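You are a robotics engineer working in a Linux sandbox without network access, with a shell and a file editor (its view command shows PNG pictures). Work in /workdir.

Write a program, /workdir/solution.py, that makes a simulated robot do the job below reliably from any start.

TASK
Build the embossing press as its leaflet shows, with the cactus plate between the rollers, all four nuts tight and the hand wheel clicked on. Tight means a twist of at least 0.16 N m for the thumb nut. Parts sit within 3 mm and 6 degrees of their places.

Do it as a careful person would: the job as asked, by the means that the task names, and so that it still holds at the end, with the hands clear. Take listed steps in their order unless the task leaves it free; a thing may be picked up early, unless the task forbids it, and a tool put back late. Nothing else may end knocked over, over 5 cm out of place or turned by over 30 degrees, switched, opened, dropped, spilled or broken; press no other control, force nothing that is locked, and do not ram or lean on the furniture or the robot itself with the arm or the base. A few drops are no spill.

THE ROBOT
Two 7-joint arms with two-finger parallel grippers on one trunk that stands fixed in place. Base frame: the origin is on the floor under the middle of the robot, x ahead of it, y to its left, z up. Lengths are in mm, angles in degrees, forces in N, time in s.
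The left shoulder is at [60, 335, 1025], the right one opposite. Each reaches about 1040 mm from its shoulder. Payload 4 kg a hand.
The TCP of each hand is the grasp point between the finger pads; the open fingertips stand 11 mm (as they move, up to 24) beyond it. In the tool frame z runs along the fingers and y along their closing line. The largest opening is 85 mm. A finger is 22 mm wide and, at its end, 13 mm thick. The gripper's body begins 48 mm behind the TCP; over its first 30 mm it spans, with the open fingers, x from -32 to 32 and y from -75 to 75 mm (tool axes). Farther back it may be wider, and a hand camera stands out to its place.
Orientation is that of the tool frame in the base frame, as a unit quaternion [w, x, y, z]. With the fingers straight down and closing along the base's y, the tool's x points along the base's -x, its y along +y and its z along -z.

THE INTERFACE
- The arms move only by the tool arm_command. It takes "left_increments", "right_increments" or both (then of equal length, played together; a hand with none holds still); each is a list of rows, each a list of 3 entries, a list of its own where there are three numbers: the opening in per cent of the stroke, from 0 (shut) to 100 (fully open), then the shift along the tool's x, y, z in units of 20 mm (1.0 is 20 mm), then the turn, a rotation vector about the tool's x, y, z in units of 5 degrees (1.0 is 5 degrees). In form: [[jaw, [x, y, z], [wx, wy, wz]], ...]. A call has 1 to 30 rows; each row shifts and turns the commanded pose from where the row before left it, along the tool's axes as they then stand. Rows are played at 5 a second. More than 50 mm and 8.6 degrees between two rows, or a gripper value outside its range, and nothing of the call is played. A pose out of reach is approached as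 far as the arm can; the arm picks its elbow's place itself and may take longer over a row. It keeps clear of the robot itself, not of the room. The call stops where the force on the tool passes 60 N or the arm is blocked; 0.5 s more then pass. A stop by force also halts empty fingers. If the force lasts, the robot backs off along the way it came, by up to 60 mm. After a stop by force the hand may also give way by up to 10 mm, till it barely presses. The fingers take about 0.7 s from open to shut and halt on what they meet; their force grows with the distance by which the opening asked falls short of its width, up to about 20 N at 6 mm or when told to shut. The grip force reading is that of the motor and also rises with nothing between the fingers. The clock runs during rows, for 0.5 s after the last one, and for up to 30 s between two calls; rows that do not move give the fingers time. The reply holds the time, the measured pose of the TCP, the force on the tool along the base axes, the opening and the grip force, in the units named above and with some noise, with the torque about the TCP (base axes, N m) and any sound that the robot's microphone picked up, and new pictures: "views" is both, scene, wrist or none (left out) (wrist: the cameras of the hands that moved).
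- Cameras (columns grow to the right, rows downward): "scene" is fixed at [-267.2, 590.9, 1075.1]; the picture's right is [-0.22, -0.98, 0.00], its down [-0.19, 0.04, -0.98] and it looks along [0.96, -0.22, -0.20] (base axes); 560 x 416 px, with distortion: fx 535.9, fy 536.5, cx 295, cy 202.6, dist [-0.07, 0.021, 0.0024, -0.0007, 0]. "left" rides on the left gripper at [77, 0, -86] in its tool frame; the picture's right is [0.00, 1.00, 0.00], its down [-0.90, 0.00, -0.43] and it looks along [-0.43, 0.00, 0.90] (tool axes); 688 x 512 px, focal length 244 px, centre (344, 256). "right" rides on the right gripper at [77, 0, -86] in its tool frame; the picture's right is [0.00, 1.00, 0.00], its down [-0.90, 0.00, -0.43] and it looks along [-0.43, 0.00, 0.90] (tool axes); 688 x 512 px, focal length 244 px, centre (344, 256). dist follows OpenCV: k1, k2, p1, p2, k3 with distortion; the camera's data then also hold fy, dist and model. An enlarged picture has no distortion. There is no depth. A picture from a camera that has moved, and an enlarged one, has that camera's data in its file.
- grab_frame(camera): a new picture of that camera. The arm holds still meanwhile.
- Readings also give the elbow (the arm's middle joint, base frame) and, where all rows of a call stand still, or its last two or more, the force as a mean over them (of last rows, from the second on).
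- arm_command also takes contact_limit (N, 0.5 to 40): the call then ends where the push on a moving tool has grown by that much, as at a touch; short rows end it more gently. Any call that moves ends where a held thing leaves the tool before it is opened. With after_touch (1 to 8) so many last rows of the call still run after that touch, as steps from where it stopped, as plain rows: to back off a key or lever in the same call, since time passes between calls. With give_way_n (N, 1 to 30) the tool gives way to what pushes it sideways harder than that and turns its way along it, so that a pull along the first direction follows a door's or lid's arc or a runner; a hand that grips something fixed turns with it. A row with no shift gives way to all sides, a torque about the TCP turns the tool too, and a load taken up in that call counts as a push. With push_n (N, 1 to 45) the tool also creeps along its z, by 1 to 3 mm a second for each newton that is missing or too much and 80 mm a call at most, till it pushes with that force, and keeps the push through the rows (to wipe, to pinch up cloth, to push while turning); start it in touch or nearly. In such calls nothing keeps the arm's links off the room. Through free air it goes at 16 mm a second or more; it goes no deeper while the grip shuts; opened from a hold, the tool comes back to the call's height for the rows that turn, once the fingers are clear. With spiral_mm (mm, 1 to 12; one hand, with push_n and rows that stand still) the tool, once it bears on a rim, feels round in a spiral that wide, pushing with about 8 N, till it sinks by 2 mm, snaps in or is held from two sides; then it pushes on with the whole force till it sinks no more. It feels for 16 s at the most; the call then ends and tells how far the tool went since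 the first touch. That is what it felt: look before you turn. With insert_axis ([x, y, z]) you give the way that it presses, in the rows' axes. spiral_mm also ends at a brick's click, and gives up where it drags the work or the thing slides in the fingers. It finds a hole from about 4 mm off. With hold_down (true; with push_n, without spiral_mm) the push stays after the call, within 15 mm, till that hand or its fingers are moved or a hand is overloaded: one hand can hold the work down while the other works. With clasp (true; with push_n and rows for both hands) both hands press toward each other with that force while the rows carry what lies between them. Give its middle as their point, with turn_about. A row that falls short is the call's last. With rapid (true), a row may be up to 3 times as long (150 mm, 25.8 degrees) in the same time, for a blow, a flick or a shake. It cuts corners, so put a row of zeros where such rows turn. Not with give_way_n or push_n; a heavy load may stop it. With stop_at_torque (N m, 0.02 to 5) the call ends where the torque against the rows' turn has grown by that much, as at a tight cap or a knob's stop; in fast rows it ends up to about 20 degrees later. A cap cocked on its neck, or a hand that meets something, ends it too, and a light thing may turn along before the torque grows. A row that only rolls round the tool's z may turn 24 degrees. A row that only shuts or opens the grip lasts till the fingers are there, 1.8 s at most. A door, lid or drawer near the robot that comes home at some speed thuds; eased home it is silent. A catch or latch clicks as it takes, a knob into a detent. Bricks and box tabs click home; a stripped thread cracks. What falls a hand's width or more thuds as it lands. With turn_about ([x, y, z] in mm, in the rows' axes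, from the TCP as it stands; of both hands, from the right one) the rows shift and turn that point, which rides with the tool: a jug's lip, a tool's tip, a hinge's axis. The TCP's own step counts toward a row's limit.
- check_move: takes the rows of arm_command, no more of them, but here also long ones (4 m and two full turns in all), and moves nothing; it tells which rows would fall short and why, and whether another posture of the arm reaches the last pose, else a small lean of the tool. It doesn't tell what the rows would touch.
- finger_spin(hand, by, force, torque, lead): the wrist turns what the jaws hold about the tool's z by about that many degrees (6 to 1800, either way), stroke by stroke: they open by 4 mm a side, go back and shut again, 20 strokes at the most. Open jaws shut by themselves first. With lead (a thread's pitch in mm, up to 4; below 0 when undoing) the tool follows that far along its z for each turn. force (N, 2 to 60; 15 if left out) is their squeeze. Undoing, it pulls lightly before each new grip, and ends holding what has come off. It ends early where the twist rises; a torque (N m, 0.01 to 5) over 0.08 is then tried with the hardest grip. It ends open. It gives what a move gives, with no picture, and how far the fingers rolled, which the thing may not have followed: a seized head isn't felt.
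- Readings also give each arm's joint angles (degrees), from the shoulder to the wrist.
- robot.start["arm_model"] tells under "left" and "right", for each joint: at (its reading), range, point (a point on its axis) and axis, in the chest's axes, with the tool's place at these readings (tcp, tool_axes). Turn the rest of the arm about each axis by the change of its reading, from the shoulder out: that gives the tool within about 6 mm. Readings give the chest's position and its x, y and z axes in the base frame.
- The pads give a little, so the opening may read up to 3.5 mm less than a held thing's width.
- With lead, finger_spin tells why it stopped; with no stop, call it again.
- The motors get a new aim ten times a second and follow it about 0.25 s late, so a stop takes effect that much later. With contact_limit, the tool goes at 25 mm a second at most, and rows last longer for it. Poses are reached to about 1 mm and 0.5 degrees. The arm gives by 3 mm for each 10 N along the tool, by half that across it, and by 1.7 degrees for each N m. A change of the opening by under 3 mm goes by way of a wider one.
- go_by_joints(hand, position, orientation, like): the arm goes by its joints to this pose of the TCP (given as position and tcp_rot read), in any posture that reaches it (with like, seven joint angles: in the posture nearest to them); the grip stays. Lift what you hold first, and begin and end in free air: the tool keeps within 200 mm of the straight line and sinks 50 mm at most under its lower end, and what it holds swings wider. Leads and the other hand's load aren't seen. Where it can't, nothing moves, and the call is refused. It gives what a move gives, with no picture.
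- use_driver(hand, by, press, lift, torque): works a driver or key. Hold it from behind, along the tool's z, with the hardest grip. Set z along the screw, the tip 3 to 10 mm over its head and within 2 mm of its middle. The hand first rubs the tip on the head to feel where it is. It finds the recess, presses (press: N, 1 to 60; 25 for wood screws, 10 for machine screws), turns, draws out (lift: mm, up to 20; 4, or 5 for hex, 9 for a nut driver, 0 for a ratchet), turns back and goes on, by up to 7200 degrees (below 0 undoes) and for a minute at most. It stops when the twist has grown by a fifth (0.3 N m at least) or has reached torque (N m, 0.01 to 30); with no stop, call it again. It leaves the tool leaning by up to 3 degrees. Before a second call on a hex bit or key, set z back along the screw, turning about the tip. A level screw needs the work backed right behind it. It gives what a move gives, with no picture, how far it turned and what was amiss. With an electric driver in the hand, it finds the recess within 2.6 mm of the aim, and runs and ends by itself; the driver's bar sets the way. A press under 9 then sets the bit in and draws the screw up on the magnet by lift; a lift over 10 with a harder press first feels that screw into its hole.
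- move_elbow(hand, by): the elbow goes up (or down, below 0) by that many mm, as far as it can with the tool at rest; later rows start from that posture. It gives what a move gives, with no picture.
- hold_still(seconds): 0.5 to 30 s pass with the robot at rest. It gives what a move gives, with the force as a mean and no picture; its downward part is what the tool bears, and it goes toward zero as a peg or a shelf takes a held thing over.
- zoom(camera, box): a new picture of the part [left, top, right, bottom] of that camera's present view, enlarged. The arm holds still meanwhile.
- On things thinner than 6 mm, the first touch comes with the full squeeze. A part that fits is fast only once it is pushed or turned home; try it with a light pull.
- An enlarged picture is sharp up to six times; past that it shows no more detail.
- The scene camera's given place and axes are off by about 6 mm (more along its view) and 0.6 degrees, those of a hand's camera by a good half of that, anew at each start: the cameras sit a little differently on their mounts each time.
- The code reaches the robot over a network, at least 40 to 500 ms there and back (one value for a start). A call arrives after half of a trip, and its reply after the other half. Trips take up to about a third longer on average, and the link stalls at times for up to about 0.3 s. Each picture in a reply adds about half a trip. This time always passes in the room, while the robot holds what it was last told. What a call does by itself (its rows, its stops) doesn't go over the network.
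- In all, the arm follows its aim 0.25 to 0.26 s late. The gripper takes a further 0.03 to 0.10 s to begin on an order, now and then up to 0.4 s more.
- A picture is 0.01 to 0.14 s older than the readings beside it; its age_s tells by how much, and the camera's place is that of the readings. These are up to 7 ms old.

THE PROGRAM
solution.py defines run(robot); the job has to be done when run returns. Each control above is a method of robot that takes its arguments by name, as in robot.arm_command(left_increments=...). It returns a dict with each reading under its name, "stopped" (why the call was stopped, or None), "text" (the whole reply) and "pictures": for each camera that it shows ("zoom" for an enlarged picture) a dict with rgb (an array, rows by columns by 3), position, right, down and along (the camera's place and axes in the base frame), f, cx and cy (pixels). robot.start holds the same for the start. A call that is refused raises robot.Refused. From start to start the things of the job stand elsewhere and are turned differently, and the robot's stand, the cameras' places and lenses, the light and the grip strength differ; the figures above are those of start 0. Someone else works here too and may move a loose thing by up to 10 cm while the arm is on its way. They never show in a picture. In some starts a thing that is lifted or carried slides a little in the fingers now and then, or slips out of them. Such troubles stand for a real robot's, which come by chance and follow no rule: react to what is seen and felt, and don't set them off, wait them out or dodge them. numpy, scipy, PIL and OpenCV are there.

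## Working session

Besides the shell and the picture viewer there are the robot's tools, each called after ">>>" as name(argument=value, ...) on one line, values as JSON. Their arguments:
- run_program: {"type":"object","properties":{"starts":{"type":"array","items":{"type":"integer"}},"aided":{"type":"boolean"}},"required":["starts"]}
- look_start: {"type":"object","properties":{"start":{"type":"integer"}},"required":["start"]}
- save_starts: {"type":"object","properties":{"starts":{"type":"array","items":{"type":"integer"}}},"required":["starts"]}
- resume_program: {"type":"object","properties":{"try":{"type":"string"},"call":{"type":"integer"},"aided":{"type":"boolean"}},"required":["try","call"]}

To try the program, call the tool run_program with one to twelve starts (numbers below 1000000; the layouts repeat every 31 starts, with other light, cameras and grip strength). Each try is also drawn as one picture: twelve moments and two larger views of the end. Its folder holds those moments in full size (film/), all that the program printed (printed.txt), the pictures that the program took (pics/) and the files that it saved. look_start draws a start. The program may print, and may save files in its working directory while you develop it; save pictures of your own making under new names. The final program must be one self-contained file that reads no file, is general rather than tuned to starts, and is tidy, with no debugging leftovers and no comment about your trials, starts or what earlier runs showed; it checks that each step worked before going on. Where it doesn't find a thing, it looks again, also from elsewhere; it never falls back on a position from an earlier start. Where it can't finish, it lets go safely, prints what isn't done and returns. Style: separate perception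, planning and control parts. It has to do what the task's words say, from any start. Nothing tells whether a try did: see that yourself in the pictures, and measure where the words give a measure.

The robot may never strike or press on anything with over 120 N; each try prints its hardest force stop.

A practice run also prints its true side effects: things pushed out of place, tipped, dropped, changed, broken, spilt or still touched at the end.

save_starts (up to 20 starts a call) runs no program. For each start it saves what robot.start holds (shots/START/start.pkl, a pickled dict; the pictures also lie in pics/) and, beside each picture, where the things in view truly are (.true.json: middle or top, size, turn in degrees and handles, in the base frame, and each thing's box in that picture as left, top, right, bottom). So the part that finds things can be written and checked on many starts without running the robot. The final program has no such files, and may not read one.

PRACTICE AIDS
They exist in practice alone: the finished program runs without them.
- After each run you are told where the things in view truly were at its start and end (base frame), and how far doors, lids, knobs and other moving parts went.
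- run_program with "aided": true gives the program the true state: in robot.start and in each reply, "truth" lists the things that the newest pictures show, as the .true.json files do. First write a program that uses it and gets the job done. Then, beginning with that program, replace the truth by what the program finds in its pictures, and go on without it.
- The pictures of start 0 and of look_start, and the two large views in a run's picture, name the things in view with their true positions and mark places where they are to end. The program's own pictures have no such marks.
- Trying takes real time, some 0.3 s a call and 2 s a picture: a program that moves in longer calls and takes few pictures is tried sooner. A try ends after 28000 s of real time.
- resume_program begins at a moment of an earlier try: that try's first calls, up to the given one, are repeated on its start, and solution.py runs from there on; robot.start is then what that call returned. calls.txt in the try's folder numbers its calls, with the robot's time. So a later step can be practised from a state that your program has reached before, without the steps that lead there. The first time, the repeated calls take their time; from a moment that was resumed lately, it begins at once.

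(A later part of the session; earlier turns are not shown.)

>>> run_program(starts=[100,104,105,106,107,108,109,110,111,112,113,114])

```text
start 100: the program ran to its end; ended at 160 s after 34 calls; force stops 0; side effects: none; picture: runs/022_start100/film.png
truly, at the start (base frame, mm): brass bearing block middle [543.0, -159.0, 756.0], turned 73.0 degrees; brass bearing block middle [690.0, -468.0, 756.0], turned 17.0 degrees; brass bearing block middle [650.0, -296.0, 756.0], turned -180.0 degrees; brass bearing block middle [568.0, -293.0, 756.0], turned 23.0 degrees; steel roller middle [611.0, 28.0, 761.0], turned -92.0 degrees; black roller middle [623.0, 93.0, 761.0], turned -92.0 degrees; cactus embossing plate middle [734.0, -122.0, 759.0], turned -89.0 degrees; feed table middle [758.0, 122.0, 750.0], turned 5.0 degrees; yellow cap bar middle [575.0, -414.0, 745.0], turned 115.0 degrees; feed table middle [559.0, -405.0, 753.0], turned -146.0 degrees; yellow cap bar middle [926.0, 186.0, 745.0], turned -142.0 degrees; thumb nut middle [777.0, 216.0, 747.0], turned -8.0 degrees; thumb nut middle [710.0, 149.0, 747.0], turned 21.0 degrees; thumb nut middle [835.0, 183.0, 747.0], turned -15.0 degrees; thumb nut middle [866.0, 114.0, 747.0], turned -11.0 degrees; red hand wheel middle [716.0, -399.0, 771.0], turned -97.0 degrees
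truly, at the end (base frame, mm): brass bearing block middle [543.0, -159.0, 756.0], turned 73.0 degrees; brass bearing block middle [690.0, -468.0, 756.0], turned 17.0 degrees; brass bearing block middle [650.0, -296.0, 756.0], turned -180.0 degrees; brass bearing block middle [568.0, -293.0, 756.0], turned 23.0 degrees; steel roller middle [611.0, 28.0, 761.0], turned -92.0 degrees; black roller middle [623.0, 93.0, 761.0], turned -92.0 degrees; cactus embossing plate middle [734.0, -122.0, 759.0], turned -89.0 degrees; feed table middle [758.0, 122.0, 750.0], turned 5.0 degrees; yellow cap bar middle [575.0, -414.0, 745.0], turned 115.0 degrees; feed table middle [559.0, -405.0, 753.0], turned -146.0 degrees; yellow cap bar middle [926.0, 186.0, 745.0], turned -142.0 degrees; thumb nut middle [777.0, 216.0, 747.0], turned -8.0 degrees; thumb nut middle [710.0, 149.0, 747.0], turned 21.0 degrees; thumb nut middle [835.0, 183.0, 747.0], turned -15.0 degrees; thumb nut middle [866.0, 114.0, 747.0], turned -11.0 degrees; red hand wheel middle [716.0, -399.0, 771.0], turned -97.0 degrees

start 104: the program ran to its end; ended at 135 s after 29 calls; force stops 0; side effects: panel door leaf is still touched; picture: runs/022_start104/film.png
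truly, at the start (base frame, mm): brass bearing block middle [564.0, 299.0, 756.0], turned 95.0 degrees; brass bearing block middle [624.0, 213.0, 756.0], turned -88.0 degrees; brass bearing block middle [759.0, 189.0, 756.0], turned 28.0 degrees; brass bearing block middle [684.0, 204.0, 756.0], turned -153.0 degrees; steel roller middle [431.0, 485.0, 761.0], turned -56.0 degrees; black roller middle [402.0, 545.0, 761.0], turned -56.0 degrees; cactus embossing plate middle [653.0, 454.0, 759.0], turned -49.0 degrees; feed table middle [525.0, 744.0, 743.0], turned -14.0 degrees; yellow cap bar middle [926.0, 278.0, 745.0], turned 137.0 degrees; feed table middle [755.0, 337.0, 759.0], turned -49.0 degrees; yellow cap bar middle [542.0, 800.0, 745.0], turned -20.0 degrees; thumb nut middle [430.0, 715.0, 747.0], turned 51.0 degrees; thumb nut middle [472.0, 628.0, 747.0], turned 38.0 degrees; thumb nut middle [476.0, 763.0, 747.0], turned 39.0 degrees; thumb nut middle [484.0, 694.0, 747.0], turned 30.0 degrees; red hand wheel middle [835.0, 211.0, 771.0], turned -47.0 degrees
truly, at the end (base frame, mm): brass bearing block middle [564.0, 299.0, 756.0], turned 95.0 degrees; brass bearing block middle [624.0, 213.0, 756.0], turned -88.0 degrees; brass bearing block middle [759.0, 189.0, 756.0], turned 28.0 degrees; brass bearing block middle [684.0, 204.0, 756.0], turned -153.0 degrees; steel roller middle [431.0, 485.0, 761.0], turned -56.0 degrees; black roller middle [402.0, 545.0, 761.0], turned -56.0 degrees; cactus embossing plate middle [653.0, 454.0, 759.0], turned -49.0 degrees; feed table middle [525.0, 744.0, 743.0], turned -14.0 degrees; yellow cap bar middle [926.0, 278.0, 745.0], turned 137.0 degrees; feed table middle [755.0, 337.0, 759.0], turned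 -49.0 degrees; yellow cap bar middle [542.0, 800.0, 745.0], turned -20.0 degrees; thumb nut middle [430.0, 715.0, 747.0], turned 51.0 degrees; thumb nut middle [472.0, 628.0, 747.0], turned 38.0 degrees; thumb nut middle [476.0, 763.0, 747.0], turned 39.0 degrees; thumb nut middle [484.0, 694.0, 747.0], turned 30.0 degrees; red hand wheel middle [835.0, 211.0, 771.0], turned -47.0 degrees

start 105: the program ran to its end; ended at 56 s after 23 calls; force stops 0; side effects: none; picture: runs/022_start105/film.png
truly, at the start (base frame, mm): brass bearing block middle [570.0, 223.0, 756.0], turned 10.0 degrees; brass bearing block middle [507.0, 293.0, 756.0], turned -176.0 degrees; brass bearing block middle [855.0, 307.0, 756.0], turned 124.0 degrees; brass bearing block middle [698.0, 73.0, 756.0], turned -18.0 degrees; steel roller middle [381.0, 508.0, 761.0], turned -51.0 degrees; black roller middle [347.0, 565.0, 761.0], turned -51.0 degrees; cactus embossing plate middle [586.0, 469.0, 759.0], turned -41.0 degrees; feed table middle [502.0, 777.0, 750.0], turned 28.0 degrees; yellow cap bar middle [779.0, 287.0, 745.0], turned -61.0 degrees; feed table middle [786.0, 170.0, 743.0], turned 95.0 degrees; yellow cap bar middle [395.0, 403.0, 745.0], turned -105.0 degrees; thumb nut middle [394.0, 705.0, 747.0], turned 51.0 degrees; thumb nut middle [447.0, 653.0, 747.0], turned 58.0 degrees; thumb nut middle [476.0, 805.0, 747.0], turned -2.0 degrees; thumb nut middle [487.0, 685.0, 747.0], turned 33.0 degrees; red hand wheel middle [646.0, 259.0, 771.0], turned -25.0 degrees
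truly, at the end (base frame, mm): brass bearing block middle [570.0, 223.0, 756.0], turned 10.0 degrees; brass bearing block middle [507.0, 293.0, 756.0], turned -176.0 degrees; brass bearing block middle [855.0, 307.0, 756.0], turned 124.0 degrees; brass bearing block middle [698.0, 73.0, 756.0], turned -18.0 degrees; steel roller middle [381.0, 508.0, 761.0], turned -51.0 degrees; black roller middle [347.0, 565.0, 761.0], turned -51.0 degrees; cactus embossing plate middle [586.0, 469.0, 759.0], turned -41.0 degrees; feed table middle [502.0, 777.0, 750.0], turned 28.0 degrees; yellow cap bar middle [779.0, 287.0, 745.0], turned -61.0 degrees; feed table middle [786.0, 170.0, 743.0], turned 95.0 degrees; yellow cap bar middle [395.0, 403.0, 745.0], turned -105.0 degrees; thumb nut middle [394.0, 705.0, 747.0], turned 51.0 degrees; thumb nut middle [447.0, 653.0, 747.0], turned 58.0 degrees; thumb nut middle [476.0, 805.0, 747.0], turned -2.0 degrees; thumb nut middle [487.0, 685.0, 747.0], turned 33.0 degrees; red hand wheel middle [646.0, 259.0, 771.0], turned -25.0 degrees

start 106: the program ran to its end; ended at 48 s after 21 calls; force stops 0; side effects: none; picture: runs/022_start106/film.png
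truly, at the start (base frame, mm): brass bearing block middle [362.0, -602.0, 756.0], turned -152.0 degrees; brass bearing block middle [269.0, -749.0, 756.0], turned -167.0 degrees; brass bearing block middle [329.0, -472.0, 756.0], turned -59.0 degrees; brass bearing block middle [271.0, -558.0, 756.0], turned 147.0 degrees; steel roller middle [584.0, -268.0, 761.0], turned -133.0 degrees; black roller middle [636.0, -226.0, 761.0], turned -133.0 degrees; cactus embossing plate middle [532.0, -519.0, 759.0], turned -133.0 degrees; feed table middle [667.0, -350.0, 758.0], turned 63.0 degrees; yellow cap bar middle [228.0, -528.0, 745.0], turned -145.0 degrees; feed table middle [248.0, -652.0, 743.0], turned -152.0 degrees; yellow cap bar middle [857.0, -423.0, 745.0], turned 70.0 degrees; thumb nut middle [761.0, -308.0, 747.0], turned -72.0 degrees; thumb nut middle [802.0, -360.0, 747.0], turned -51.0 degrees; thumb nut middle [572.0, -394.0, 747.0], turned -48.0 degrees; red hand wheel middle [346.0, -728.0, 771.0], turned -128.0 degrees; pink blossom middle [689.0, -114.0, 769.0], turned -45.0 degrees
truly, at the end (base frame, mm): brass bearing block middle [362.0, -602.0, 756.0], turned -152.0 degrees; brass bearing block middle [269.0, -749.0, 756.0], turned -167.0 degrees; brass bearing block middle [329.0, -472.0, 756.0], turned -59.0 degrees; brass bearing block middle [271.0, -558.0, 756.0], turned 147.0 degrees; steel roller middle [584.0, -268.0, 761.0], turned -133.0 degrees; black roller middle [636.0, -226.0, 761.0], turned -133.0 degrees; cactus embossing plate middle [532.0, -519.0, 759.0], turned -133.0 degrees; feed table middle [667.0, -350.0, 758.0], turned 63.0 degrees; yellow cap bar middle [228.0, -528.0, 745.0], turned -145.0 degrees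; feed table middle [248.0, -652.0, 743.0], turned -152.0 degrees; yellow cap bar middle [857.0, -423.0, 745.0], turned 70.0 degrees; thumb nut middle [761.0, -308.0, 747.0], turned -72.0 degrees; thumb nut middle [663.0, -336.0, 747.0], turned -26.0 degrees; thumb nut middle [802.0, -360.0, 747.0], turned -51.0 degrees; thumb nut middle [572.0, -394.0, 747.0], turned -48.0 degrees; red hand wheel middle [346.0, -728.0, 771.0], turned -128.0 degrees

start 107: the program ran to its end; ended at 46 s after 21 calls; force stops 0; side effects: none; picture: runs/022_start107/film.png
truly, at the start (base frame, mm): brass bearing block middle [675.0, 203.0, 756.0], turned 61.0 degrees; brass bearing block middle [543.0, 290.0, 756.0], turned 64.0 degrees; brass bearing block middle [487.0, 348.0, 756.0], turned 171.0 degrees; brass bearing block middle [835.0, 143.0, 756.0], turned 57.0 degrees; steel roller middle [408.0, 476.0, 761.0], turned -64.0 degrees; black roller middle [388.0, 539.0, 761.0], turned -64.0 degrees; cactus embossing plate middle [652.0, 466.0, 759.0], turned -44.0 degrees; feed table middle [551.0, 798.0, 753.0], turned -131.0 degrees; yellow cap bar middle [733.0, 229.0, 745.0], turned 133.0 degrees; feed table middle [685.0, 309.0, 750.0], turned 55.0 degrees; yellow cap bar middle [547.0, 816.0, 745.0], turned -91.0 degrees; thumb nut middle [439.0, 642.0, 747.0], turned 32.0 degrees; thumb nut middle [499.0, 627.0, 747.0], turned 70.0 degrees; thumb nut middle [440.0, 751.0, 747.0], turned 41.0 degrees; thumb nut middle [560.0, 714.0, 747.0], turned 64.0 degrees; red hand wheel middle [895.0, 285.0, 771.0], turned -39.0 degrees
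truly, at the end (base frame, mm): brass bearing block middle [675.0, 203.0, 756.0], turned 61.0 degrees; brass bearing block middle [543.0, 290.0, 756.0], turned 64.0 degrees; brass bearing block middle [487.0, 348.0, 756.0], turned 171.0 degrees; brass bearing block middle [835.0, 143.0, 756.0], turned 57.0 degrees; steel roller middle [408.0, 476.0, 761.0], turned -64.0 degrees; black roller middle [388.0, 539.0, 761.0], turned -64.0 degrees; cactus embossing plate middle [652.0, 466.0, 759.0], turned -44.0 degrees; feed table middle [551.0, 798.0, 753.0], turned -131.0 degrees; yellow cap bar middle [733.0, 229.0, 745.0], turned 133.0 degrees; feed table middle [685.0, 309.0, 750.0], turned 55.0 degrees; yellow cap bar middle [547.0, 816.0, 745.0], turned -91.0 degrees; thumb nut middle [439.0, 642.0, 747.0], turned 32.0 degrees; thumb nut middle [499.0, 627.0, 747.0], turned 70.0 degrees; thumb nut middle [440.0, 751.0, 747.0], turned 41.0 degrees; thumb nut middle [560.0, 714.0, 747.0], turned 64.0 degrees; red hand wheel middle [895.0, 285.0, 771.0], turned -39.0 degrees

start 108: the program ran to its end; ended at 54 s after 22 calls; force stops 0; side effects: none; picture: runs/022_start108/film.png
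truly, at the start (base frame, mm): brass bearing block middle [544.0, 445.0, 756.0], turned -50.0 degrees; brass bearing block middle [733.0, 219.0, 756.0], turned -58.0 degrees; brass bearing block middle [664.0, 218.0, 756.0], turned 155.0 degrees; brass bearing block middle [683.0, 95.0, 756.0], turned -72.0 degrees; steel roller middle [344.0, 475.0, 761.0], turned -39.0 degrees; black roller middle [299.0, 524.0, 761.0], turned -39.0 degrees; cactus embossing plate middle [601.0, 459.0, 759.0], turned -45.0 degrees; feed table middle [442.0, 718.0, 757.0], turned -162.0 degrees; yellow cap bar middle [470.0, 303.0, 745.0], turned -70.0 degrees; feed table middle [476.0, 286.0, 753.0], turned -55.0 degrees; yellow cap bar middle [407.0, 575.0, 745.0], turned 146.0 degrees; thumb nut middle [515.0, 755.0, 747.0], turned 27.0 degrees; thumb nut middle [421.0, 648.0, 747.0], turned 49.0 degrees; thumb nut middle [403.0, 748.0, 747.0], turned 36.0 degrees; red hand wheel middle [820.0, 252.0, 771.0], turned -35.0 degrees; pegged tall cactus half middle [292.0, 670.0, 806.0], turned 45.0 degrees
truly, at the end (base frame, mm): brass bearing block middle [544.0, 445.0, 756.0], turned -50.0 degrees; brass bearing block middle [733.0, 219.0, 756.0], turned -58.0 degrees; brass bearing block middle [664.0, 218.0, 756.0], turned 155.0 degrees; brass bearing block middle [683.0, 95.0, 756.0], turned -72.0 degrees; steel roller middle [344.0, 475.0, 761.0], turned -39.0 degrees; black roller middle [299.0, 524.0, 761.0], turned -39.0 degrees; cactus embossing plate middle [601.0, 459.0, 759.0], turned -45.0 degrees; feed table middle [442.0, 718.0, 757.0], turned -162.0 degrees; yellow cap bar middle [470.0, 303.0, 745.0], turned -70.0 degrees; feed table middle [476.0, 286.0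, 753.0], turned -55.0 degrees; yellow cap bar middle [407.0, 575.0, 745.0], turned 146.0 degrees; thumb nut middle [515.0, 755.0, 747.0], turned 27.0 degrees; thumb nut middle [421.0, 648.0, 747.0], turned 49.0 degrees; thumb nut middle [403.0, 748.0, 747.0], turned 36.0 degrees; thumb nut middle [452.0, 718.0, 747.0], turned 46.0 degrees; red hand wheel middle [820.0, 252.0, 771.0], turned -35.0 degrees
truly, parts that move: door turns from 0 (shut) to 100 (open) degrees: 0 at the start, 0 to 0 on the way, 0 at the end

start 109: the program ran to its end; ended at 53 s after 22 calls; force stops 0; side effects: none; picture: runs/022_start109/film.png
truly, at the start (base frame, mm): brass bearing block middle [614.0, 286.0, 756.0], turned -122.0 degrees; brass bearing block middle [555.0, 291.0, 756.0], turned 130.0 degrees; brass bearing block middle [379.0, 406.0, 756.0], turned 57.0 degrees; brass bearing block middle [492.0, 301.0, 756.0], turned -14.0 degrees; steel roller middle [350.0, 491.0, 761.0], turned -38.0 degrees; black roller middle [304.0, 539.0, 761.0], turned -38.0 degrees; cactus embossing plate middle [550.0, 512.0, 759.0], turned -43.0 degrees; feed table middle [392.0, 630.0, 756.0], turned 147.0 degrees; yellow cap bar middle [787.0, 261.0, 745.0], turned 93.0 degrees; feed table middle [743.0, 179.0, 743.0], turned 129.0 degrees; yellow cap bar middle [388.0, 577.0, 745.0], turned -34.0 degrees; thumb nut middle [319.0, 669.0, 747.0], turned 54.0 degrees; thumb nut middle [379.0, 705.0, 747.0], turned 59.0 degrees; thumb nut middle [483.0, 803.0, 747.0], turned 52.0 degrees; thumb nut middle [447.0, 745.0, 747.0], turned 24.0 degrees; red hand wheel middle [672.0, 250.0, 771.0], turned -39.0 degrees
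truly, at the end (base frame, mm): brass bearing block middle [614.0, 286.0, 756.0], turned -122.0 degrees; brass bearing block middle [555.0, 291.0, 756.0], turned 130.0 degrees; brass bearing block middle [379.0, 406.0, 756.0], turned 57.0 degrees; brass bearing block middle [492.0, 301.0, 756.0], turned -14.0 degrees; steel roller middle [350.0, 491.0, 761.0], turned -38.0 degrees; black roller middle [304.0, 539.0, 761.0], turned -38.0 degrees; cactus embossing plate middle [550.0, 512.0, 759.0], turned -43.0 degrees; feed table middle [392.0, 630.0, 756.0], turned 147.0 degrees; yellow cap bar middle [787.0, 261.0, 745.0], turned 93.0 degrees; feed table middle [743.0, 179.0, 743.0], turned 129.0 degrees; yellow cap bar middle [388.0, 577.0, 745.0], turned -34.0 degrees; thumb nut middle [319.0, 669.0, 747.0], turned 54.0 degrees; thumb nut middle [379.0, 705.0, 747.0], turned 59.0 degrees; thumb nut middle [483.0, 803.0, 747.0], turned 52.0 degrees; thumb nut middle [447.0, 745.0, 747.0], turned 24.0 degrees; red hand wheel middle [672.0, 250.0, 771.0], turned -39.0 degrees

start 110: the program ran to its end; ended at 52 s after 21 calls; force stops 0; side effects: none; picture: runs/022_start110/film.png
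truly, at the start (base frame, mm): brass bearing block middle [630.0, -358.0, 756.0], turned -121.0 degrees; brass bearing block middle [677.0, -403.0, 756.0], turned -6.0 degrees; brass bearing block middle [580.0, -425.0, 756.0], turned -133.0 degrees; brass bearing block middle [633.0, -263.0, 756.0], turned -162.0 degrees; steel roller middle [625.0, 85.0, 761.0], turned -102.0 degrees; black roller middle [648.0, 147.0, 761.0], turned -102.0 degrees; cactus embossing plate middle [750.0, -100.0, 759.0], turned -90.0 degrees; feed table middle [916.0, 199.0, 743.0], turned -131.0 degrees; yellow cap bar middle [693.0, -259.0, 745.0], turned -115.0 degrees; feed table middle [564.0, -185.0, 750.0], turned 35.0 degrees; yellow cap bar middle [756.0, 301.0, 745.0], turned -119.0 degrees; thumb nut middle [740.0, 211.0, 747.0], turned 1.0 degrees; thumb nut middle [758.0, 137.0, 747.0], turned -19.0 degrees; thumb nut middle [790.0, 203.0, 747.0], turned -30.0 degrees; thumb nut middle [829.0, 149.0, 747.0], turned 34.0 degrees; red hand wheel middle [765.0, -393.0, 771.0], turned -76.0 degrees
truly, at the end (base frame, mm): brass bearing block middle [677.0, -403.0, 756.0], turned -6.0 degrees; brass bearing block middle [633.0, -263.0, 756.0], turned -162.0 degrees; steel roller middle [625.0, 85.0, 761.0], turned -102.0 degrees; black roller middle [648.0, 147.0, 761.0], turned -102.0 degrees; cactus embossing plate middle [750.0, -100.0, 759.0], turned -90.0 degrees; feed table middle [916.0, 199.0, 743.0], turned -131.0 degrees; yellow cap bar middle [693.0, -259.0, 745.0], turned -115.0 degrees; feed table middle [564.0, -185.0, 750.0], turned 35.0 degrees; yellow cap bar middle [756.0, 301.0, 745.0], turned -119.0 degrees; thumb nut middle [740.0, 211.0, 747.0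], turned 1.0 degrees; thumb nut middle [758.0, 137.0, 747.0], turned -19.0 degrees; thumb nut middle [790.0, 203.0, 747.0], turned -30.0 degrees; thumb nut middle [829.0, 149.0, 747.0], turned 34.0 degrees; pegged tall cactus half middle [680.0, 267.0, 806.0], turned 0.0 degrees; roller cradle middle [641.0, 114.0, 747.0], turned -102.0 degrees; pegged paddle cactus half middle [680.0, 307.0, 796.0], turned 0.0 degrees

start 111: the program ran to its end; ended at 48 s after 21 calls; force stops 0; side effects: none; picture: runs/022_start111/film.png
truly, at the start (base frame, mm): brass bearing block middle [741.0, 130.0, 756.0], turned -102.0 degrees; brass bearing block middle [597.0, 251.0, 756.0], turned 29.0 degrees; brass bearing block middle [555.0, 294.0, 756.0], turned -80.0 degrees; brass bearing block middle [698.0, 243.0, 756.0], turned 33.0 degrees; steel roller middle [457.0, 514.0, 761.0], turned -39.0 degrees; black roller middle [412.0, 563.0, 761.0], turned -39.0 degrees; cactus embossing plate middle [672.0, 459.0, 759.0], turned -45.0 degrees; feed table middle [478.0, 371.0, 749.0], turned -76.0 degrees; yellow cap bar middle [726.0, 190.0, 745.0], turned -142.0 degrees; feed table middle [781.0, 350.0, 759.0], turned -45.0 degrees; yellow cap bar middle [351.0, 589.0, 745.0], turned 45.0 degrees; thumb nut middle [495.0, 612.0, 747.0], turned 54.0 degrees; thumb nut middle [451.0, 692.0, 747.0], turned 119.0 degrees; thumb nut middle [612.0, 770.0, 747.0], turned -124.0 degrees; thumb nut middle [525.0, 722.0, 747.0], turned -63.0 degrees; red hand wheel middle [855.0, 203.0, 771.0], turned -80.0 degrees
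truly, at the end (base frame, mm): brass bearing block middle [741.0, 130.0, 756.0], turned -102.0 degrees; brass bearing block middle [597.0, 251.0, 756.0], turned 29.0 degrees; brass bearing block middle [555.0, 294.0, 756.0], turned -80.0 degrees; brass bearing block middle [698.0, 243.0, 756.0], turned 33.0 degrees; steel roller middle [457.0, 514.0, 761.0], turned -39.0 degrees; black roller middle [412.0, 563.0, 761.0], turned -39.0 degrees; cactus embossing plate middle [672.0, 459.0, 759.0], turned -45.0 degrees; feed table middle [478.0, 371.0, 749.0], turned -76.0 degrees; yellow cap bar middle [726.0, 190.0, 745.0], turned -142.0 degrees; feed table middle [781.0, 350.0, 759.0], turned -45.0 degrees; yellow cap bar middle [351.0, 589.0, 745.0], turned 45.0 degrees; thumb nut middle [495.0, 612.0, 747.0], turned 54.0 degrees; thumb nut middle [451.0, 692.0, 747.0], turned 119.0 degrees; thumb nut middle [612.0, 770.0, 747.0], turned -124.0 degrees; thumb nut middle [525.0, 722.0, 747.0], turned -63.0 degrees; red hand wheel middle [855.0, 203.0, 771.0], turned -80.0 degrees

start 112: the program ran to its end; ended at 53 s after 22 calls; force stops 0; side effects: none; picture: runs/022_start112/film.png
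truly, at the start (base frame, mm): brass bearing block middle [656.0, 232.0, 756.0], turned 57.0 degrees; brass bearing block middle [401.0, 379.0, 756.0], turned 178.0 degrees; brass bearing block middle [579.0, 211.0, 756.0], turned -104.0 degrees; brass bearing block middle [713.0, 182.0, 756.0], turned 26.0 degrees; steel roller middle [325.0, 498.0, 761.0], turned -57.0 degrees; black roller middle [297.0, 558.0, 761.0], turned -57.0 degrees; cactus embossing plate middle [563.0, 486.0, 759.0], turned -44.0 degrees; feed table middle [411.0, 596.0, 758.0], turned -44.0 degrees; yellow cap bar middle [846.0, 349.0, 745.0], turned -87.0 degrees; feed table middle [482.0, 289.0, 743.0], turned 141.0 degrees; yellow cap bar middle [345.0, 628.0, 745.0], turned 132.0 degrees; thumb nut middle [342.0, 766.0, 747.0], turned 48.0 degrees; thumb nut middle [380.0, 688.0, 747.0], turned 63.0 degrees; thumb nut middle [477.0, 794.0, 747.0], turned 66.0 degrees; thumb nut middle [454.0, 731.0, 747.0], turned 6.0 degrees; red hand wheel middle [763.0, 293.0, 771.0], turned -24.0 degrees
truly, at the end (base frame, mm): brass bearing block middle [656.0, 232.0, 756.0], turned 57.0 degrees; brass bearing block middle [401.0, 379.0, 756.0], turned 178.0 degrees; brass bearing block middle [579.0, 211.0, 756.0], turned -104.0 degrees; brass bearing block middle [713.0, 182.0, 756.0], turned 26.0 degrees; steel roller middle [325.0, 498.0, 761.0], turned -57.0 degrees; black roller middle [297.0, 558.0, 761.0], turned -57.0 degrees; cactus embossing plate middle [563.0, 486.0, 759.0], turned -44.0 degrees; feed table middle [411.0, 596.0, 758.0], turned -44.0 degrees; yellow cap bar middle [846.0, 349.0, 745.0], turned -87.0 degrees; feed table middle [482.0, 289.0, 743.0], turned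 141.0 degrees; yellow cap bar middle [345.0, 628.0, 745.0], turned 132.0 degrees; thumb nut middle [342.0, 766.0, 747.0], turned 48.0 degrees; thumb nut middle [380.0, 688.0, 747.0], turned 63.0 degrees; thumb nut middle [477.0, 794.0, 747.0], turned 66.0 degrees; thumb nut middle [454.0, 731.0, 747.0], turned 6.0 degrees; red hand wheel middle [763.0, 293.0, 771.0], turned -24.0 degrees

start 113: the program ran to its end; ended at 52 s after 22 calls; force stops 0; side effects: none; picture: runs/022_start113/film.png
truly, at the start (base frame, mm): brass bearing block middle [527.0, -171.0, 756.0], turned -114.0 degrees; brass bearing block middle [703.0, -419.0, 756.0], turned -8.0 degrees; brass bearing block middle [765.0, -449.0, 756.0], turned 97.0 degrees; brass bearing block middle [535.0, -53.0, 756.0], turned 135.0 degrees; steel roller middle [649.0, 107.0, 761.0], turned -73.0 degrees; black roller middle [638.0, 173.0, 761.0], turned -73.0 degrees; cactus embossing plate middle [753.0, -92.0, 759.0], turned -89.0 degrees; feed table middle [821.0, 167.0, 757.0], turned -21.0 degrees; yellow cap bar middle [578.0, -292.0, 745.0], turned 63.0 degrees; feed table middle [663.0, -325.0, 743.0], turned 179.0 degrees; yellow cap bar middle [932.0, 218.0, 745.0], turned 112.0 degrees; thumb nut middle [768.0, 229.0, 747.0], turned -5.0 degrees; thumb nut middle [759.0, 160.0, 747.0], turned -13.0 degrees; thumb nut middle [827.0, 219.0, 747.0], turned 15.0 degrees; red hand wheel middle [615.0, -406.0, 771.0], turned -91.0 degrees; pink blossom middle [605.0, 267.0, 769.0], turned 0.0 degrees
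truly, at the end (base frame, mm): brass bearing block middle [527.0, -171.0, 756.0], turned -114.0 degrees; brass bearing block middle [703.0, -419.0, 756.0], turned -8.0 degrees; brass bearing block middle [765.0, -449.0, 756.0], turned 97.0 degrees; brass bearing block middle [535.0, -53.0, 756.0], turned 135.0 degrees; steel roller middle [649.0, 107.0, 761.0], turned -73.0 degrees; black roller middle [638.0, 173.0, 761.0], turned -73.0 degrees; cactus embossing plate middle [753.0, -92.0, 759.0], turned -89.0 degrees; feed table middle [821.0, 167.0, 757.0], turned -21.0 degrees; yellow cap bar middle [578.0, -292.0, 745.0], turned 63.0 degrees; feed table middle [663.0, -325.0, 743.0], turned 179.0 degrees; yellow cap bar middle [932.0, 218.0, 745.0], turned 112.0 degrees; thumb nut middle [768.0, 229.0, 747.0], turned -5.0 degrees; thumb nut middle [759.0, 160.0, 747.0], turned -13.0 degrees; thumb nut middle [827.0, 219.0, 747.0], turned 15.0 degrees; red hand wheel middle [615.0, -406.0, 771.0], turned -91.0 degrees; pegged tall cactus half middle [680.0, 267.0, 806.0], turned 0.0 degrees

start 114: the program ran to its end; ended at 50 s after 21 calls; force stops 0; side effects: none; picture: runs/022_start114/film.png
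truly, at the start (base frame, mm): brass bearing block middle [923.0, 384.0, 756.0], turned 88.0 degrees; brass bearing block middle [618.0, 281.0, 756.0], turned 49.0 degrees; brass bearing block middle [941.0, 321.0, 756.0], turned -161.0 degrees; brass bearing block middle [698.0, 209.0, 756.0], turned 155.0 degrees; steel roller middle [419.0, 544.0, 761.0], turned -62.0 degrees; black roller middle [396.0, 607.0, 761.0], turned -62.0 degrees; cactus embossing plate middle [637.0, 495.0, 759.0], turned -45.0 degrees; feed table middle [462.0, 791.0, 757.0], turned 31.0 degrees; yellow cap bar middle [567.0, 270.0, 745.0], turned -45.0 degrees; feed table middle [694.0, 353.0, 743.0], turned 44.0 degrees; yellow cap bar middle [559.0, 798.0, 745.0], turned -154.0 degrees; thumb nut middle [400.0, 741.0, 747.0], turned 39.0 degrees; thumb nut middle [446.0, 691.0, 747.0], turned 73.0 degrees; thumb nut middle [497.0, 724.0, 747.0], turned 48.0 degrees; red hand wheel middle [789.0, 270.0, 771.0], turned -53.0 degrees; roller cradle middle [412.0, 577.0, 747.0], turned -62.0 degrees
truly, at the end (base frame, mm): brass bearing block middle [923.0, 384.0, 756.0], turned 88.0 degrees; brass bearing block middle [618.0, 281.0, 756.0], turned 49.0 degrees; brass bearing block middle [941.0, 321.0, 756.0], turned -161.0 degrees; brass bearing block middle [698.0, 209.0, 756.0], turned 155.0 degrees; steel roller middle [419.0, 544.0, 761.0], turned -62.0 degrees; black roller middle [396.0, 607.0, 761.0], turned -62.0 degrees; cactus embossing plate middle [637.0, 495.0, 759.0], turned -45.0 degrees; feed table middle [462.0, 791.0, 757.0], turned 31.0 degrees; yellow cap bar middle [567.0, 270.0, 745.0], turned -45.0 degrees; feed table middle [694.0, 353.0, 743.0],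 turned 44.0 degrees; yellow cap bar middle [559.0, 798.0, 745.0], turned -154.0 degrees; thumb nut middle [400.0, 741.0, 747.0], turned 39.0 degrees; thumb nut middle [446.0, 691.0, 747.0], turned 73.0 degrees; thumb nut middle [467.0, 799.0, 747.0], turned 32.0 degrees; thumb nut middle [497.0, 724.0, 747.0], turned 48.0 degrees; red hand wheel middle [789.0, 270.0, 771.0], turned -53.0 degrees
truly, parts that move: door turns from 0 (shut) to 100 (open) degrees: 0 at the start, 0 to 0 on the way, 0 at the end
```

```bash
cd /workdir; ls; wc -l src/*.py; grep PROBE runs/022_start10[04]/log.txt | head -80
```

```text
dev
pics
runs
shots
solution.py
src
start0
view
   224 src/00_geometry.py
   264 src/10_models.py
   258 src/20_view.py
   476 src/30_scene.py
   234 src/40_planning.py
   321 src/50_grips.py
   146 src/60_arm.py
   184 src/65_lookout.py
   328 src/70_job.py
  2435 total
runs/022_start100/log.txt:PROBE ok same [ 673. -141.  897.] [ 27.  64.   0.  31. -20.  96. -63.] [ 26.  64.   2.  31. -21.  96. -63.]
runs/022_start100/log.txt:PROBE ok back [ 596. -176.  899.] [ 5. 36.  0. 89. 27. 50. 95.] [ 6. 36. -2. 89. 28. 50. 93.]
runs/022_start100/log.txt:PROBE ok half [ 633. -148.  880.] [16. 50.  0. 60.  4. 73. 16.] [15. 50.  1. 60.  2. 73. 16.]
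runs/022_start100/log.txt:PROBE ok from half [ 673. -141.  897.] [ 27.  64.   0.  31. -20.  96. -63.] [ 26.  63.   0.  33. -20.  95. -64.]
runs/022_start100/log.txt:PROBE ok half [ 633. -148.  880.] [16. 50.  0. 60.  4. 73. 16.] [16. 50. -1. 60.  4. 73. 15.]
runs/022_start100/log.txt:PROBE ok back [ 596. -176.  899.] [ 5. 36.  0. 89. 27. 50. 95.] [ 6. 36. -2. 89. 29. 50. 93.]
runs/022_start100/log.txt:PROBE ok a [544. -30. 920.] [ 46.  50.   0.  59. -27.  85. -59.] [ 45.  50.   2.  60. -28.  84. -59.]
runs/022_start100/log.txt:PROBE ok a [544. -30. 870.] [ 46.  53.   0.  63. -28.  79. -56.] [ 46.  53.   1.  64. -29.  79. -56.]
runs/022_start100/log.txt:PROBE ok same [527. -29. 873.] [ 62.  51.   0.  96. -71.  67. 143.] [ 63.  51.  -2.  96. -71.  65. 143.]
runs/022_start100/log.txt:PROBE ok back [544. -30. 870.] [ 46.  53.   0.  63. -28.  79. -56.] [ 45.  53.   2.  64. -29.  79. -56.]
runs/022_start100/log.txt:PROBE ok half [538. -53. 869.] [ 54.  52.   0.  79. -49.  73.  43.] [ 55.  52.  -2.  81. -48.  71.  43.]
runs/022_start100/log.txt:PROBE ok from half [527. -29. 873.] [ 62.  51.   0.  96. -71.  67. 143.] [ 63.  51.  -2.  97. -70.  65. 143.]
runs/022_start104/log.txt:PROBE ok same [632. 217. 839.] [-26.  68.   0.  41.  28.  97.  47.] [-26.  67.   0.  42.  28.  96.  47.]
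runs/022_start104/log.txt:PROBE ok back [643. 275. 990.] [   3.   22.    0.  103.  -42.   28. -116.] [   3.   22.    2.  103.  -44.   29. -114.]
runs/022_start104/log.txt:PROBE ok off wall [592. 257. 839.] [-24.  59.   0.  61.  29.  86.  43.] [-23.  59.  -1.  61.  29.  86.  43.]
runs/022_start104/log.txt:PROBE ok back [643. 275. 990.] [   3.   22.    0.  103.  -42.   28. -116.] [   2.   22.    3.  103.  -43.   29. -114.]
runs/022_start104/log.txt:PROBE ok right away [ 371. -335. 1087.] [ 0.  0.  0. 99.  0. 81. -0.] [ 26.  -2. -18. 102.  -7.  79.   5.]
runs/022_start104/log.txt:PROBE ok right away [632. 217. 839.] [-26.  68.   0.  41.  28.  97.  47.] [-26.  67.   0.  42.  28.  96.  48.]
runs/022_start104/log.txt:PROBE ok back [643. 275. 990.] [   3.   22.    0.  103.  -42.   28. -116.] [   2.   22.    3.  103.  -44.   28. -114.]
```

```bash
cd /workdir; cat /tmp/exp.py; cat src/00_geometry.py
```

```text
def _probe(robot,side,j,label,d=(0,0,0)):
    sh=pose(SHOULDERS[side]); T=moved(links(sh,np.array(j,float))[2],np.array(d,float)); j=Posture(sh,T).joints
    x,y,z,w=Rotation.from_matrix(T[:3,:3]).as_quat().tolist()
    try:
        r=robot.go_by_joints(hand=side,position=T[:3,3].tolist(),orientation=[w,x,y,z],like=(JOINT_SIGNS[side]*j).tolist()); note('PROBE ok',label,T[:3,3].round(),j.round(),np.round(JOINT_SIGNS[side]*r[side+'_joint angles'])); return True
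    except robot.Refused as e: note('PROBE refused',label,T[:3,3].round(),j.round(),e)
def run(robot):
    key=round(robot.start['left_position'][0]/5),round(robot.start['left_position'][1]/5)
    b=Builder(robot); b.lookout.find_press()
    for name,pos in KNOWN.items():
        if length(np.array(pos)-np.r_[robot.start['left_position'],robot.start['right_position']])<4: break
    else: name=None
    b.lookout.survey(); note('STEP survey',dump(b))
    P=lambda *a:_probe(robot,*a)
    if name==104:
        a,g=[2,22,2,103,-43,28,-115],[-26,71,0,42,28,93,45]; m=(np.array(a)+g)/2; up=(0,0,45)
        b.arms[0].travel(b.arms[0].shoulder@links(np.eye(4),np.array(a,float))[2],b.lookout.obstacles())
        for label,j,d in (('same',g,up),('high',g,(0,0,150)),('half',m,up),('3/4',(m+g)/2,up)):
            ok=P('left',j,label,d)
            if ok and label=='same': break
            if ok: P('left',g,'goal from '+label,up); P('left',a,'back')
        P('left',a,'back'); P('left',g,'off wall',(-40,40,45)); P('left',a,'back')
        P('right',[0,0,0,99,0,81,0],'right away'); P('left',g,'right away',up); P('left',a,'back')
    if name==100:
        a,g=[6,36,-1,89,28,50,94],[27,64,0,31,-20,96,-63]; m=(np.array(a)+g)/2
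        b.arms[0].travel(b.arms[0].shoulder@links(np.eye(4),np.array(a,float))[2],b.lookout.obstacles())
        P('right',g,'same'); P('right',a,'back'); P('right',m,'half'); P('right',g,'from half'); P('right',m,'half'); P('right',a,'back')
        a,g=[46,57,1,65,-29,74,-53],[62,57,0,95,-73,65,149]; m=(np.array(a)+g)/2; up=(0,0,50)
        P('right',a,'a',(0,0,100)); P('right',a,'a',up); P('right',g,'same',up); P('right',a,'back',up); P('right',m,'half',up); P('right',g,'from half',up)
KNOWN={100: [543.3, 7.1, 1075.4, 443.3, -443.5, 1078.5], 104: [364.2, 508.7, 1038.8, 376.9, 2.7, 1031.8]}
"""Builds the embossing press of the leaflet with a two-armed robot.

The file has five parts: geometry, the models of the things, perception, planning and control.
Lengths are in mm and angles in degrees. A pose is a 4 x 4 matrix. Once the press's frame has been
found, all is given in its axes: x to the right as seen from its front, y to its back and z up from
the bench top.
"""
import collections
import functools
import itertools
from dataclasses import dataclass, replace

import cv2
import numpy as np
from scipy.spatial import ConvexHull
from scipy.spatial.transform import Rotation

# ======================================================================================
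# Geometry
# ======================================================================================

X, Y, Z = np.eye(3)
SIGNS = (1, -1)


def unit(vectors):
    return vectors / (np.linalg.norm(vectors, axis=-1, keepdims=True) + 1e-12)


def length(vector):
    return float(np.linalg.norm(vector))


def pose(origin=(0, 0, 0), axes=np.eye(3)):
    """A pose, or a stack of poses from stacked axes."""
    matrix = np.zeros(np.shape(axes)[:-2] + (4, 4))
    matrix[..., :3, :3], matrix[..., :3, 3], matrix[..., 3, 3] = axes, origin, 1
    return matrix


def shift(x=0.0, y=0.0, z=0.0):
    return pose((x, y, z))


def rotation(vector):
    """The matrix of a rotation vector given in degrees."""
    return cv2.Rodrigues(np.radians(np.asarray(vector, float)))[0]


def rotation_vector(matrix):
    return Rotation.from_matrix(matrix[:3, :3]).as_rotvec(degrees=True)


def turn(axis, degrees):
    return pose(axes=rotation(axis * degrees))


def inverse(matrix):
    return pose(-matrix[:3, 3] @ matrix[:3, :3], matrix[:3, :3].T)


def apply(matrix, points):
    return np.asarray(points, float) @ matrix[:3, :3].T + matrix[:3, 3]


def moved(matrix, offset):
    return pose(matrix[:3, 3] + offset, matrix[:3, :3])


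def dot(a, b):
    return (a * b).sum(-1)


def arctan(y, x):
    return np.degrees(np.arctan2(y, x))


def angle(a, b):
    return arctan(np.linalg.norm(np.cross(a, b), axis=-1), dot(a, b))


def swing(a, b):
    """The shortest rotation, as a vector in degrees, that takes direction a to direction b."""
    return unit(np.cross(a, b)) * angle(a, b)


def upright(up):
    """A rotation that turns one of a thing's axes upward."""
    return rotation(swing(up, Z) if up[2] > -0.5 else 180 * X)


def heading(vector):
    return arctan(vector[..., 1], vector[..., 0])


def pointing(direction, camera_side):
    """The tool's axes with the fingers along a direction and the camera toward a side."""
    y = unit(np.cross(direction, camera_side))
    return np.stack([np.cross(y, direction), y, direction], -1)


def level(azimuth):
    radians = np.radians(azimuth)
    return np.stack([np.cos(radians), np.sin(radians), 0 * radians], -1)


def difference(a, b):
    """How far apart two poses are, in mm and in degrees."""
    return length(a[:3, 3] - b[:3, 3]), length(rotation_vector(a[:3, :3].T @ b[:3, :3]))


def between(a, b, share):
    """The pose at a share of the straight way from a to b."""
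    step = inverse(a) @ b
    return a @ pose(share * step[:3, 3], rotation(share * rotation_vector(step)))


def interpolate(start, goal, stride, arc=6.0):
    """Evenly spaced poses after start up to goal, no farther apart than the stride and the arc."""
    distance, degrees = difference(start, goal)
    count = int(np.ceil(max(1, distance / stride, degrees / arc)))
    return [between(start, goal, (k + 1) / count) for k in range(count)]


class Shape:
    """A rigid thing made of convex pieces, with the edges that a camera sees on it."""

    def __init__(self, spacing=3.0):
        self.spacing = spacing
        self.pieces, self.faces, self.colours, self.barrels = [], [], [], []
        self.points, self.tangents = np.zeros((0, 3)), np.zeros((0, 3))

    def piece(self, corners, colour):
        corners = np.array(corners, float)
        self.pieces.append(corners)
        self.faces.append(np.unique(ConvexHull(corners).equations.round(5), axis=0))
        self.colours.append(colour)
        return self

    def _edge(self, points, tangents):
        self.points = np.vstack([self.points, points])
        self.tangents = np.vstack([self.tangents, np.broadcast_to(tangents, points.shape)])

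    def _along(self, a, b):
        count = max(1, round(length(b - a) / self.spacing) - 1)
        return a + np.linspace(0, 1, count + 2)[1:-1, None] * (b - a)

    def line(self, *corners):
        for a, b in itertools.pairwise(np.array(corners, float)):
            self._edge(self._along(a, b), unit(b - a))
        return self

    def ring(self, centre, axis, radius):
        spokes = self._spokes(axis, max(12, round(6.3 * radius / self.spacing)))
        self._edge(centre + radius * spokes, np.cross(axis, spokes))
        return self

    @staticmethod
    def _spokes(axis, count):
        angles = np.arange(count) * 2 * np.pi / count
        return np.outer(np.cos(angles), np.roll(axis, 1)) + np.outer(np.sin(angles), np.roll(axis, 2))

    def box(self, xs, ys, zs, colour, edges=True):
        corners = np.array(list(itertools.product(xs, ys, zs)), float)
        for a, b in itertools.combinations(corners, 2):
            if edges and np.count_nonzero(a - b) == 1:
                self.line(a, b)
        return self.piece(corners, colour)

    def cylinder(self, centre, axis, radius, span, colour, rims=(True, True)):
        ends = [np.array(centre, float) + s * axis for s in span]
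        for end, rim in zip(ends, rims):
            if rim:
                self.ring(end, axis, radius)
        self.barrels.append((self._along(*ends), axis, radius))
        return self.piece(np.vstack([end + radius * self._spokes(axis, 16) for end in ends]), colour)

    def corners(self):
        return np.vstack(self.pieces)

    def cloud(self):
        """Points all over the surface."""
        patches = []
        for corners in self.pieces:
            for a, b, c in corners[ConvexHull(corners).simplices]:
                count = int(max(length(a - b), length(b - c), length(c - a)) / self.spacing) + 2
                s, t = np.indices((count, count)).reshape(2, -1) / (count - 1)
                patches.append((a + np.outer(s, b - a) + np.outer(t, c - a))[s + t < 1.001])
        points = np.vstack([self.corners, *patches])
        return points[np.unique(np.round(points / self.spacing), axis=0, return_index=True)[1]]

    def _planes(self):
        most = max(len(faces) for faces in self.faces)
        return np.array([np.resize(faces, (most, 4)) for faces in self.faces])

    def encloses(self, points, depth):
        """Which points lie at least so deep within one of the pieces."""
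        return (self._planes[..., :3] @ points.T + self._planes[..., 3:] < -depth).all(1).any(0)

    def hides(self, points, eye, margin=-0.25):
        """Which points the shape, grown by the margin, hides from the eye."""
        normals, offsets = self._planes[..., :3], self._planes[..., 3:] - margin
        near, far = normals @ points.T + offsets, (normals @ eye)[..., None] + offsets
        crossing = near / (near - far + 1e-9)
        enters = np.where(far < near, crossing, 0).max(1)
        leaves = np.where(far > near, crossing, 1).min(1)
        return (np.maximum(enters, 0) < np.minimum(leaves, 1)).any(0)

    def edges(self, eye):
        """Points and tangents of the edges and outlines that are in view of the eye."""
        points, tangents = [self.points], [self.tangents]
        for spine, axis, radius in self.barrels:
            out = eye - spine[0] - axis * ((eye - spine[0]) @ axis)
            lean = min(1.0, radius / length(out))
            for sign in SIGNS:
                spoke = lean * unit(out) + sign * np.sqrt(1 - lean ** 2) * np.cross(axis, unit(out))
                points.append(spine + radius * spoke)
                tangents.append(np.broadcast_to(axis, spine.shape))
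        points, tangents = np.vstack(points), np.vstack(tangents)
        seen = ~self.hides(points, eye)
        return points[seen], tangents[seen]
```

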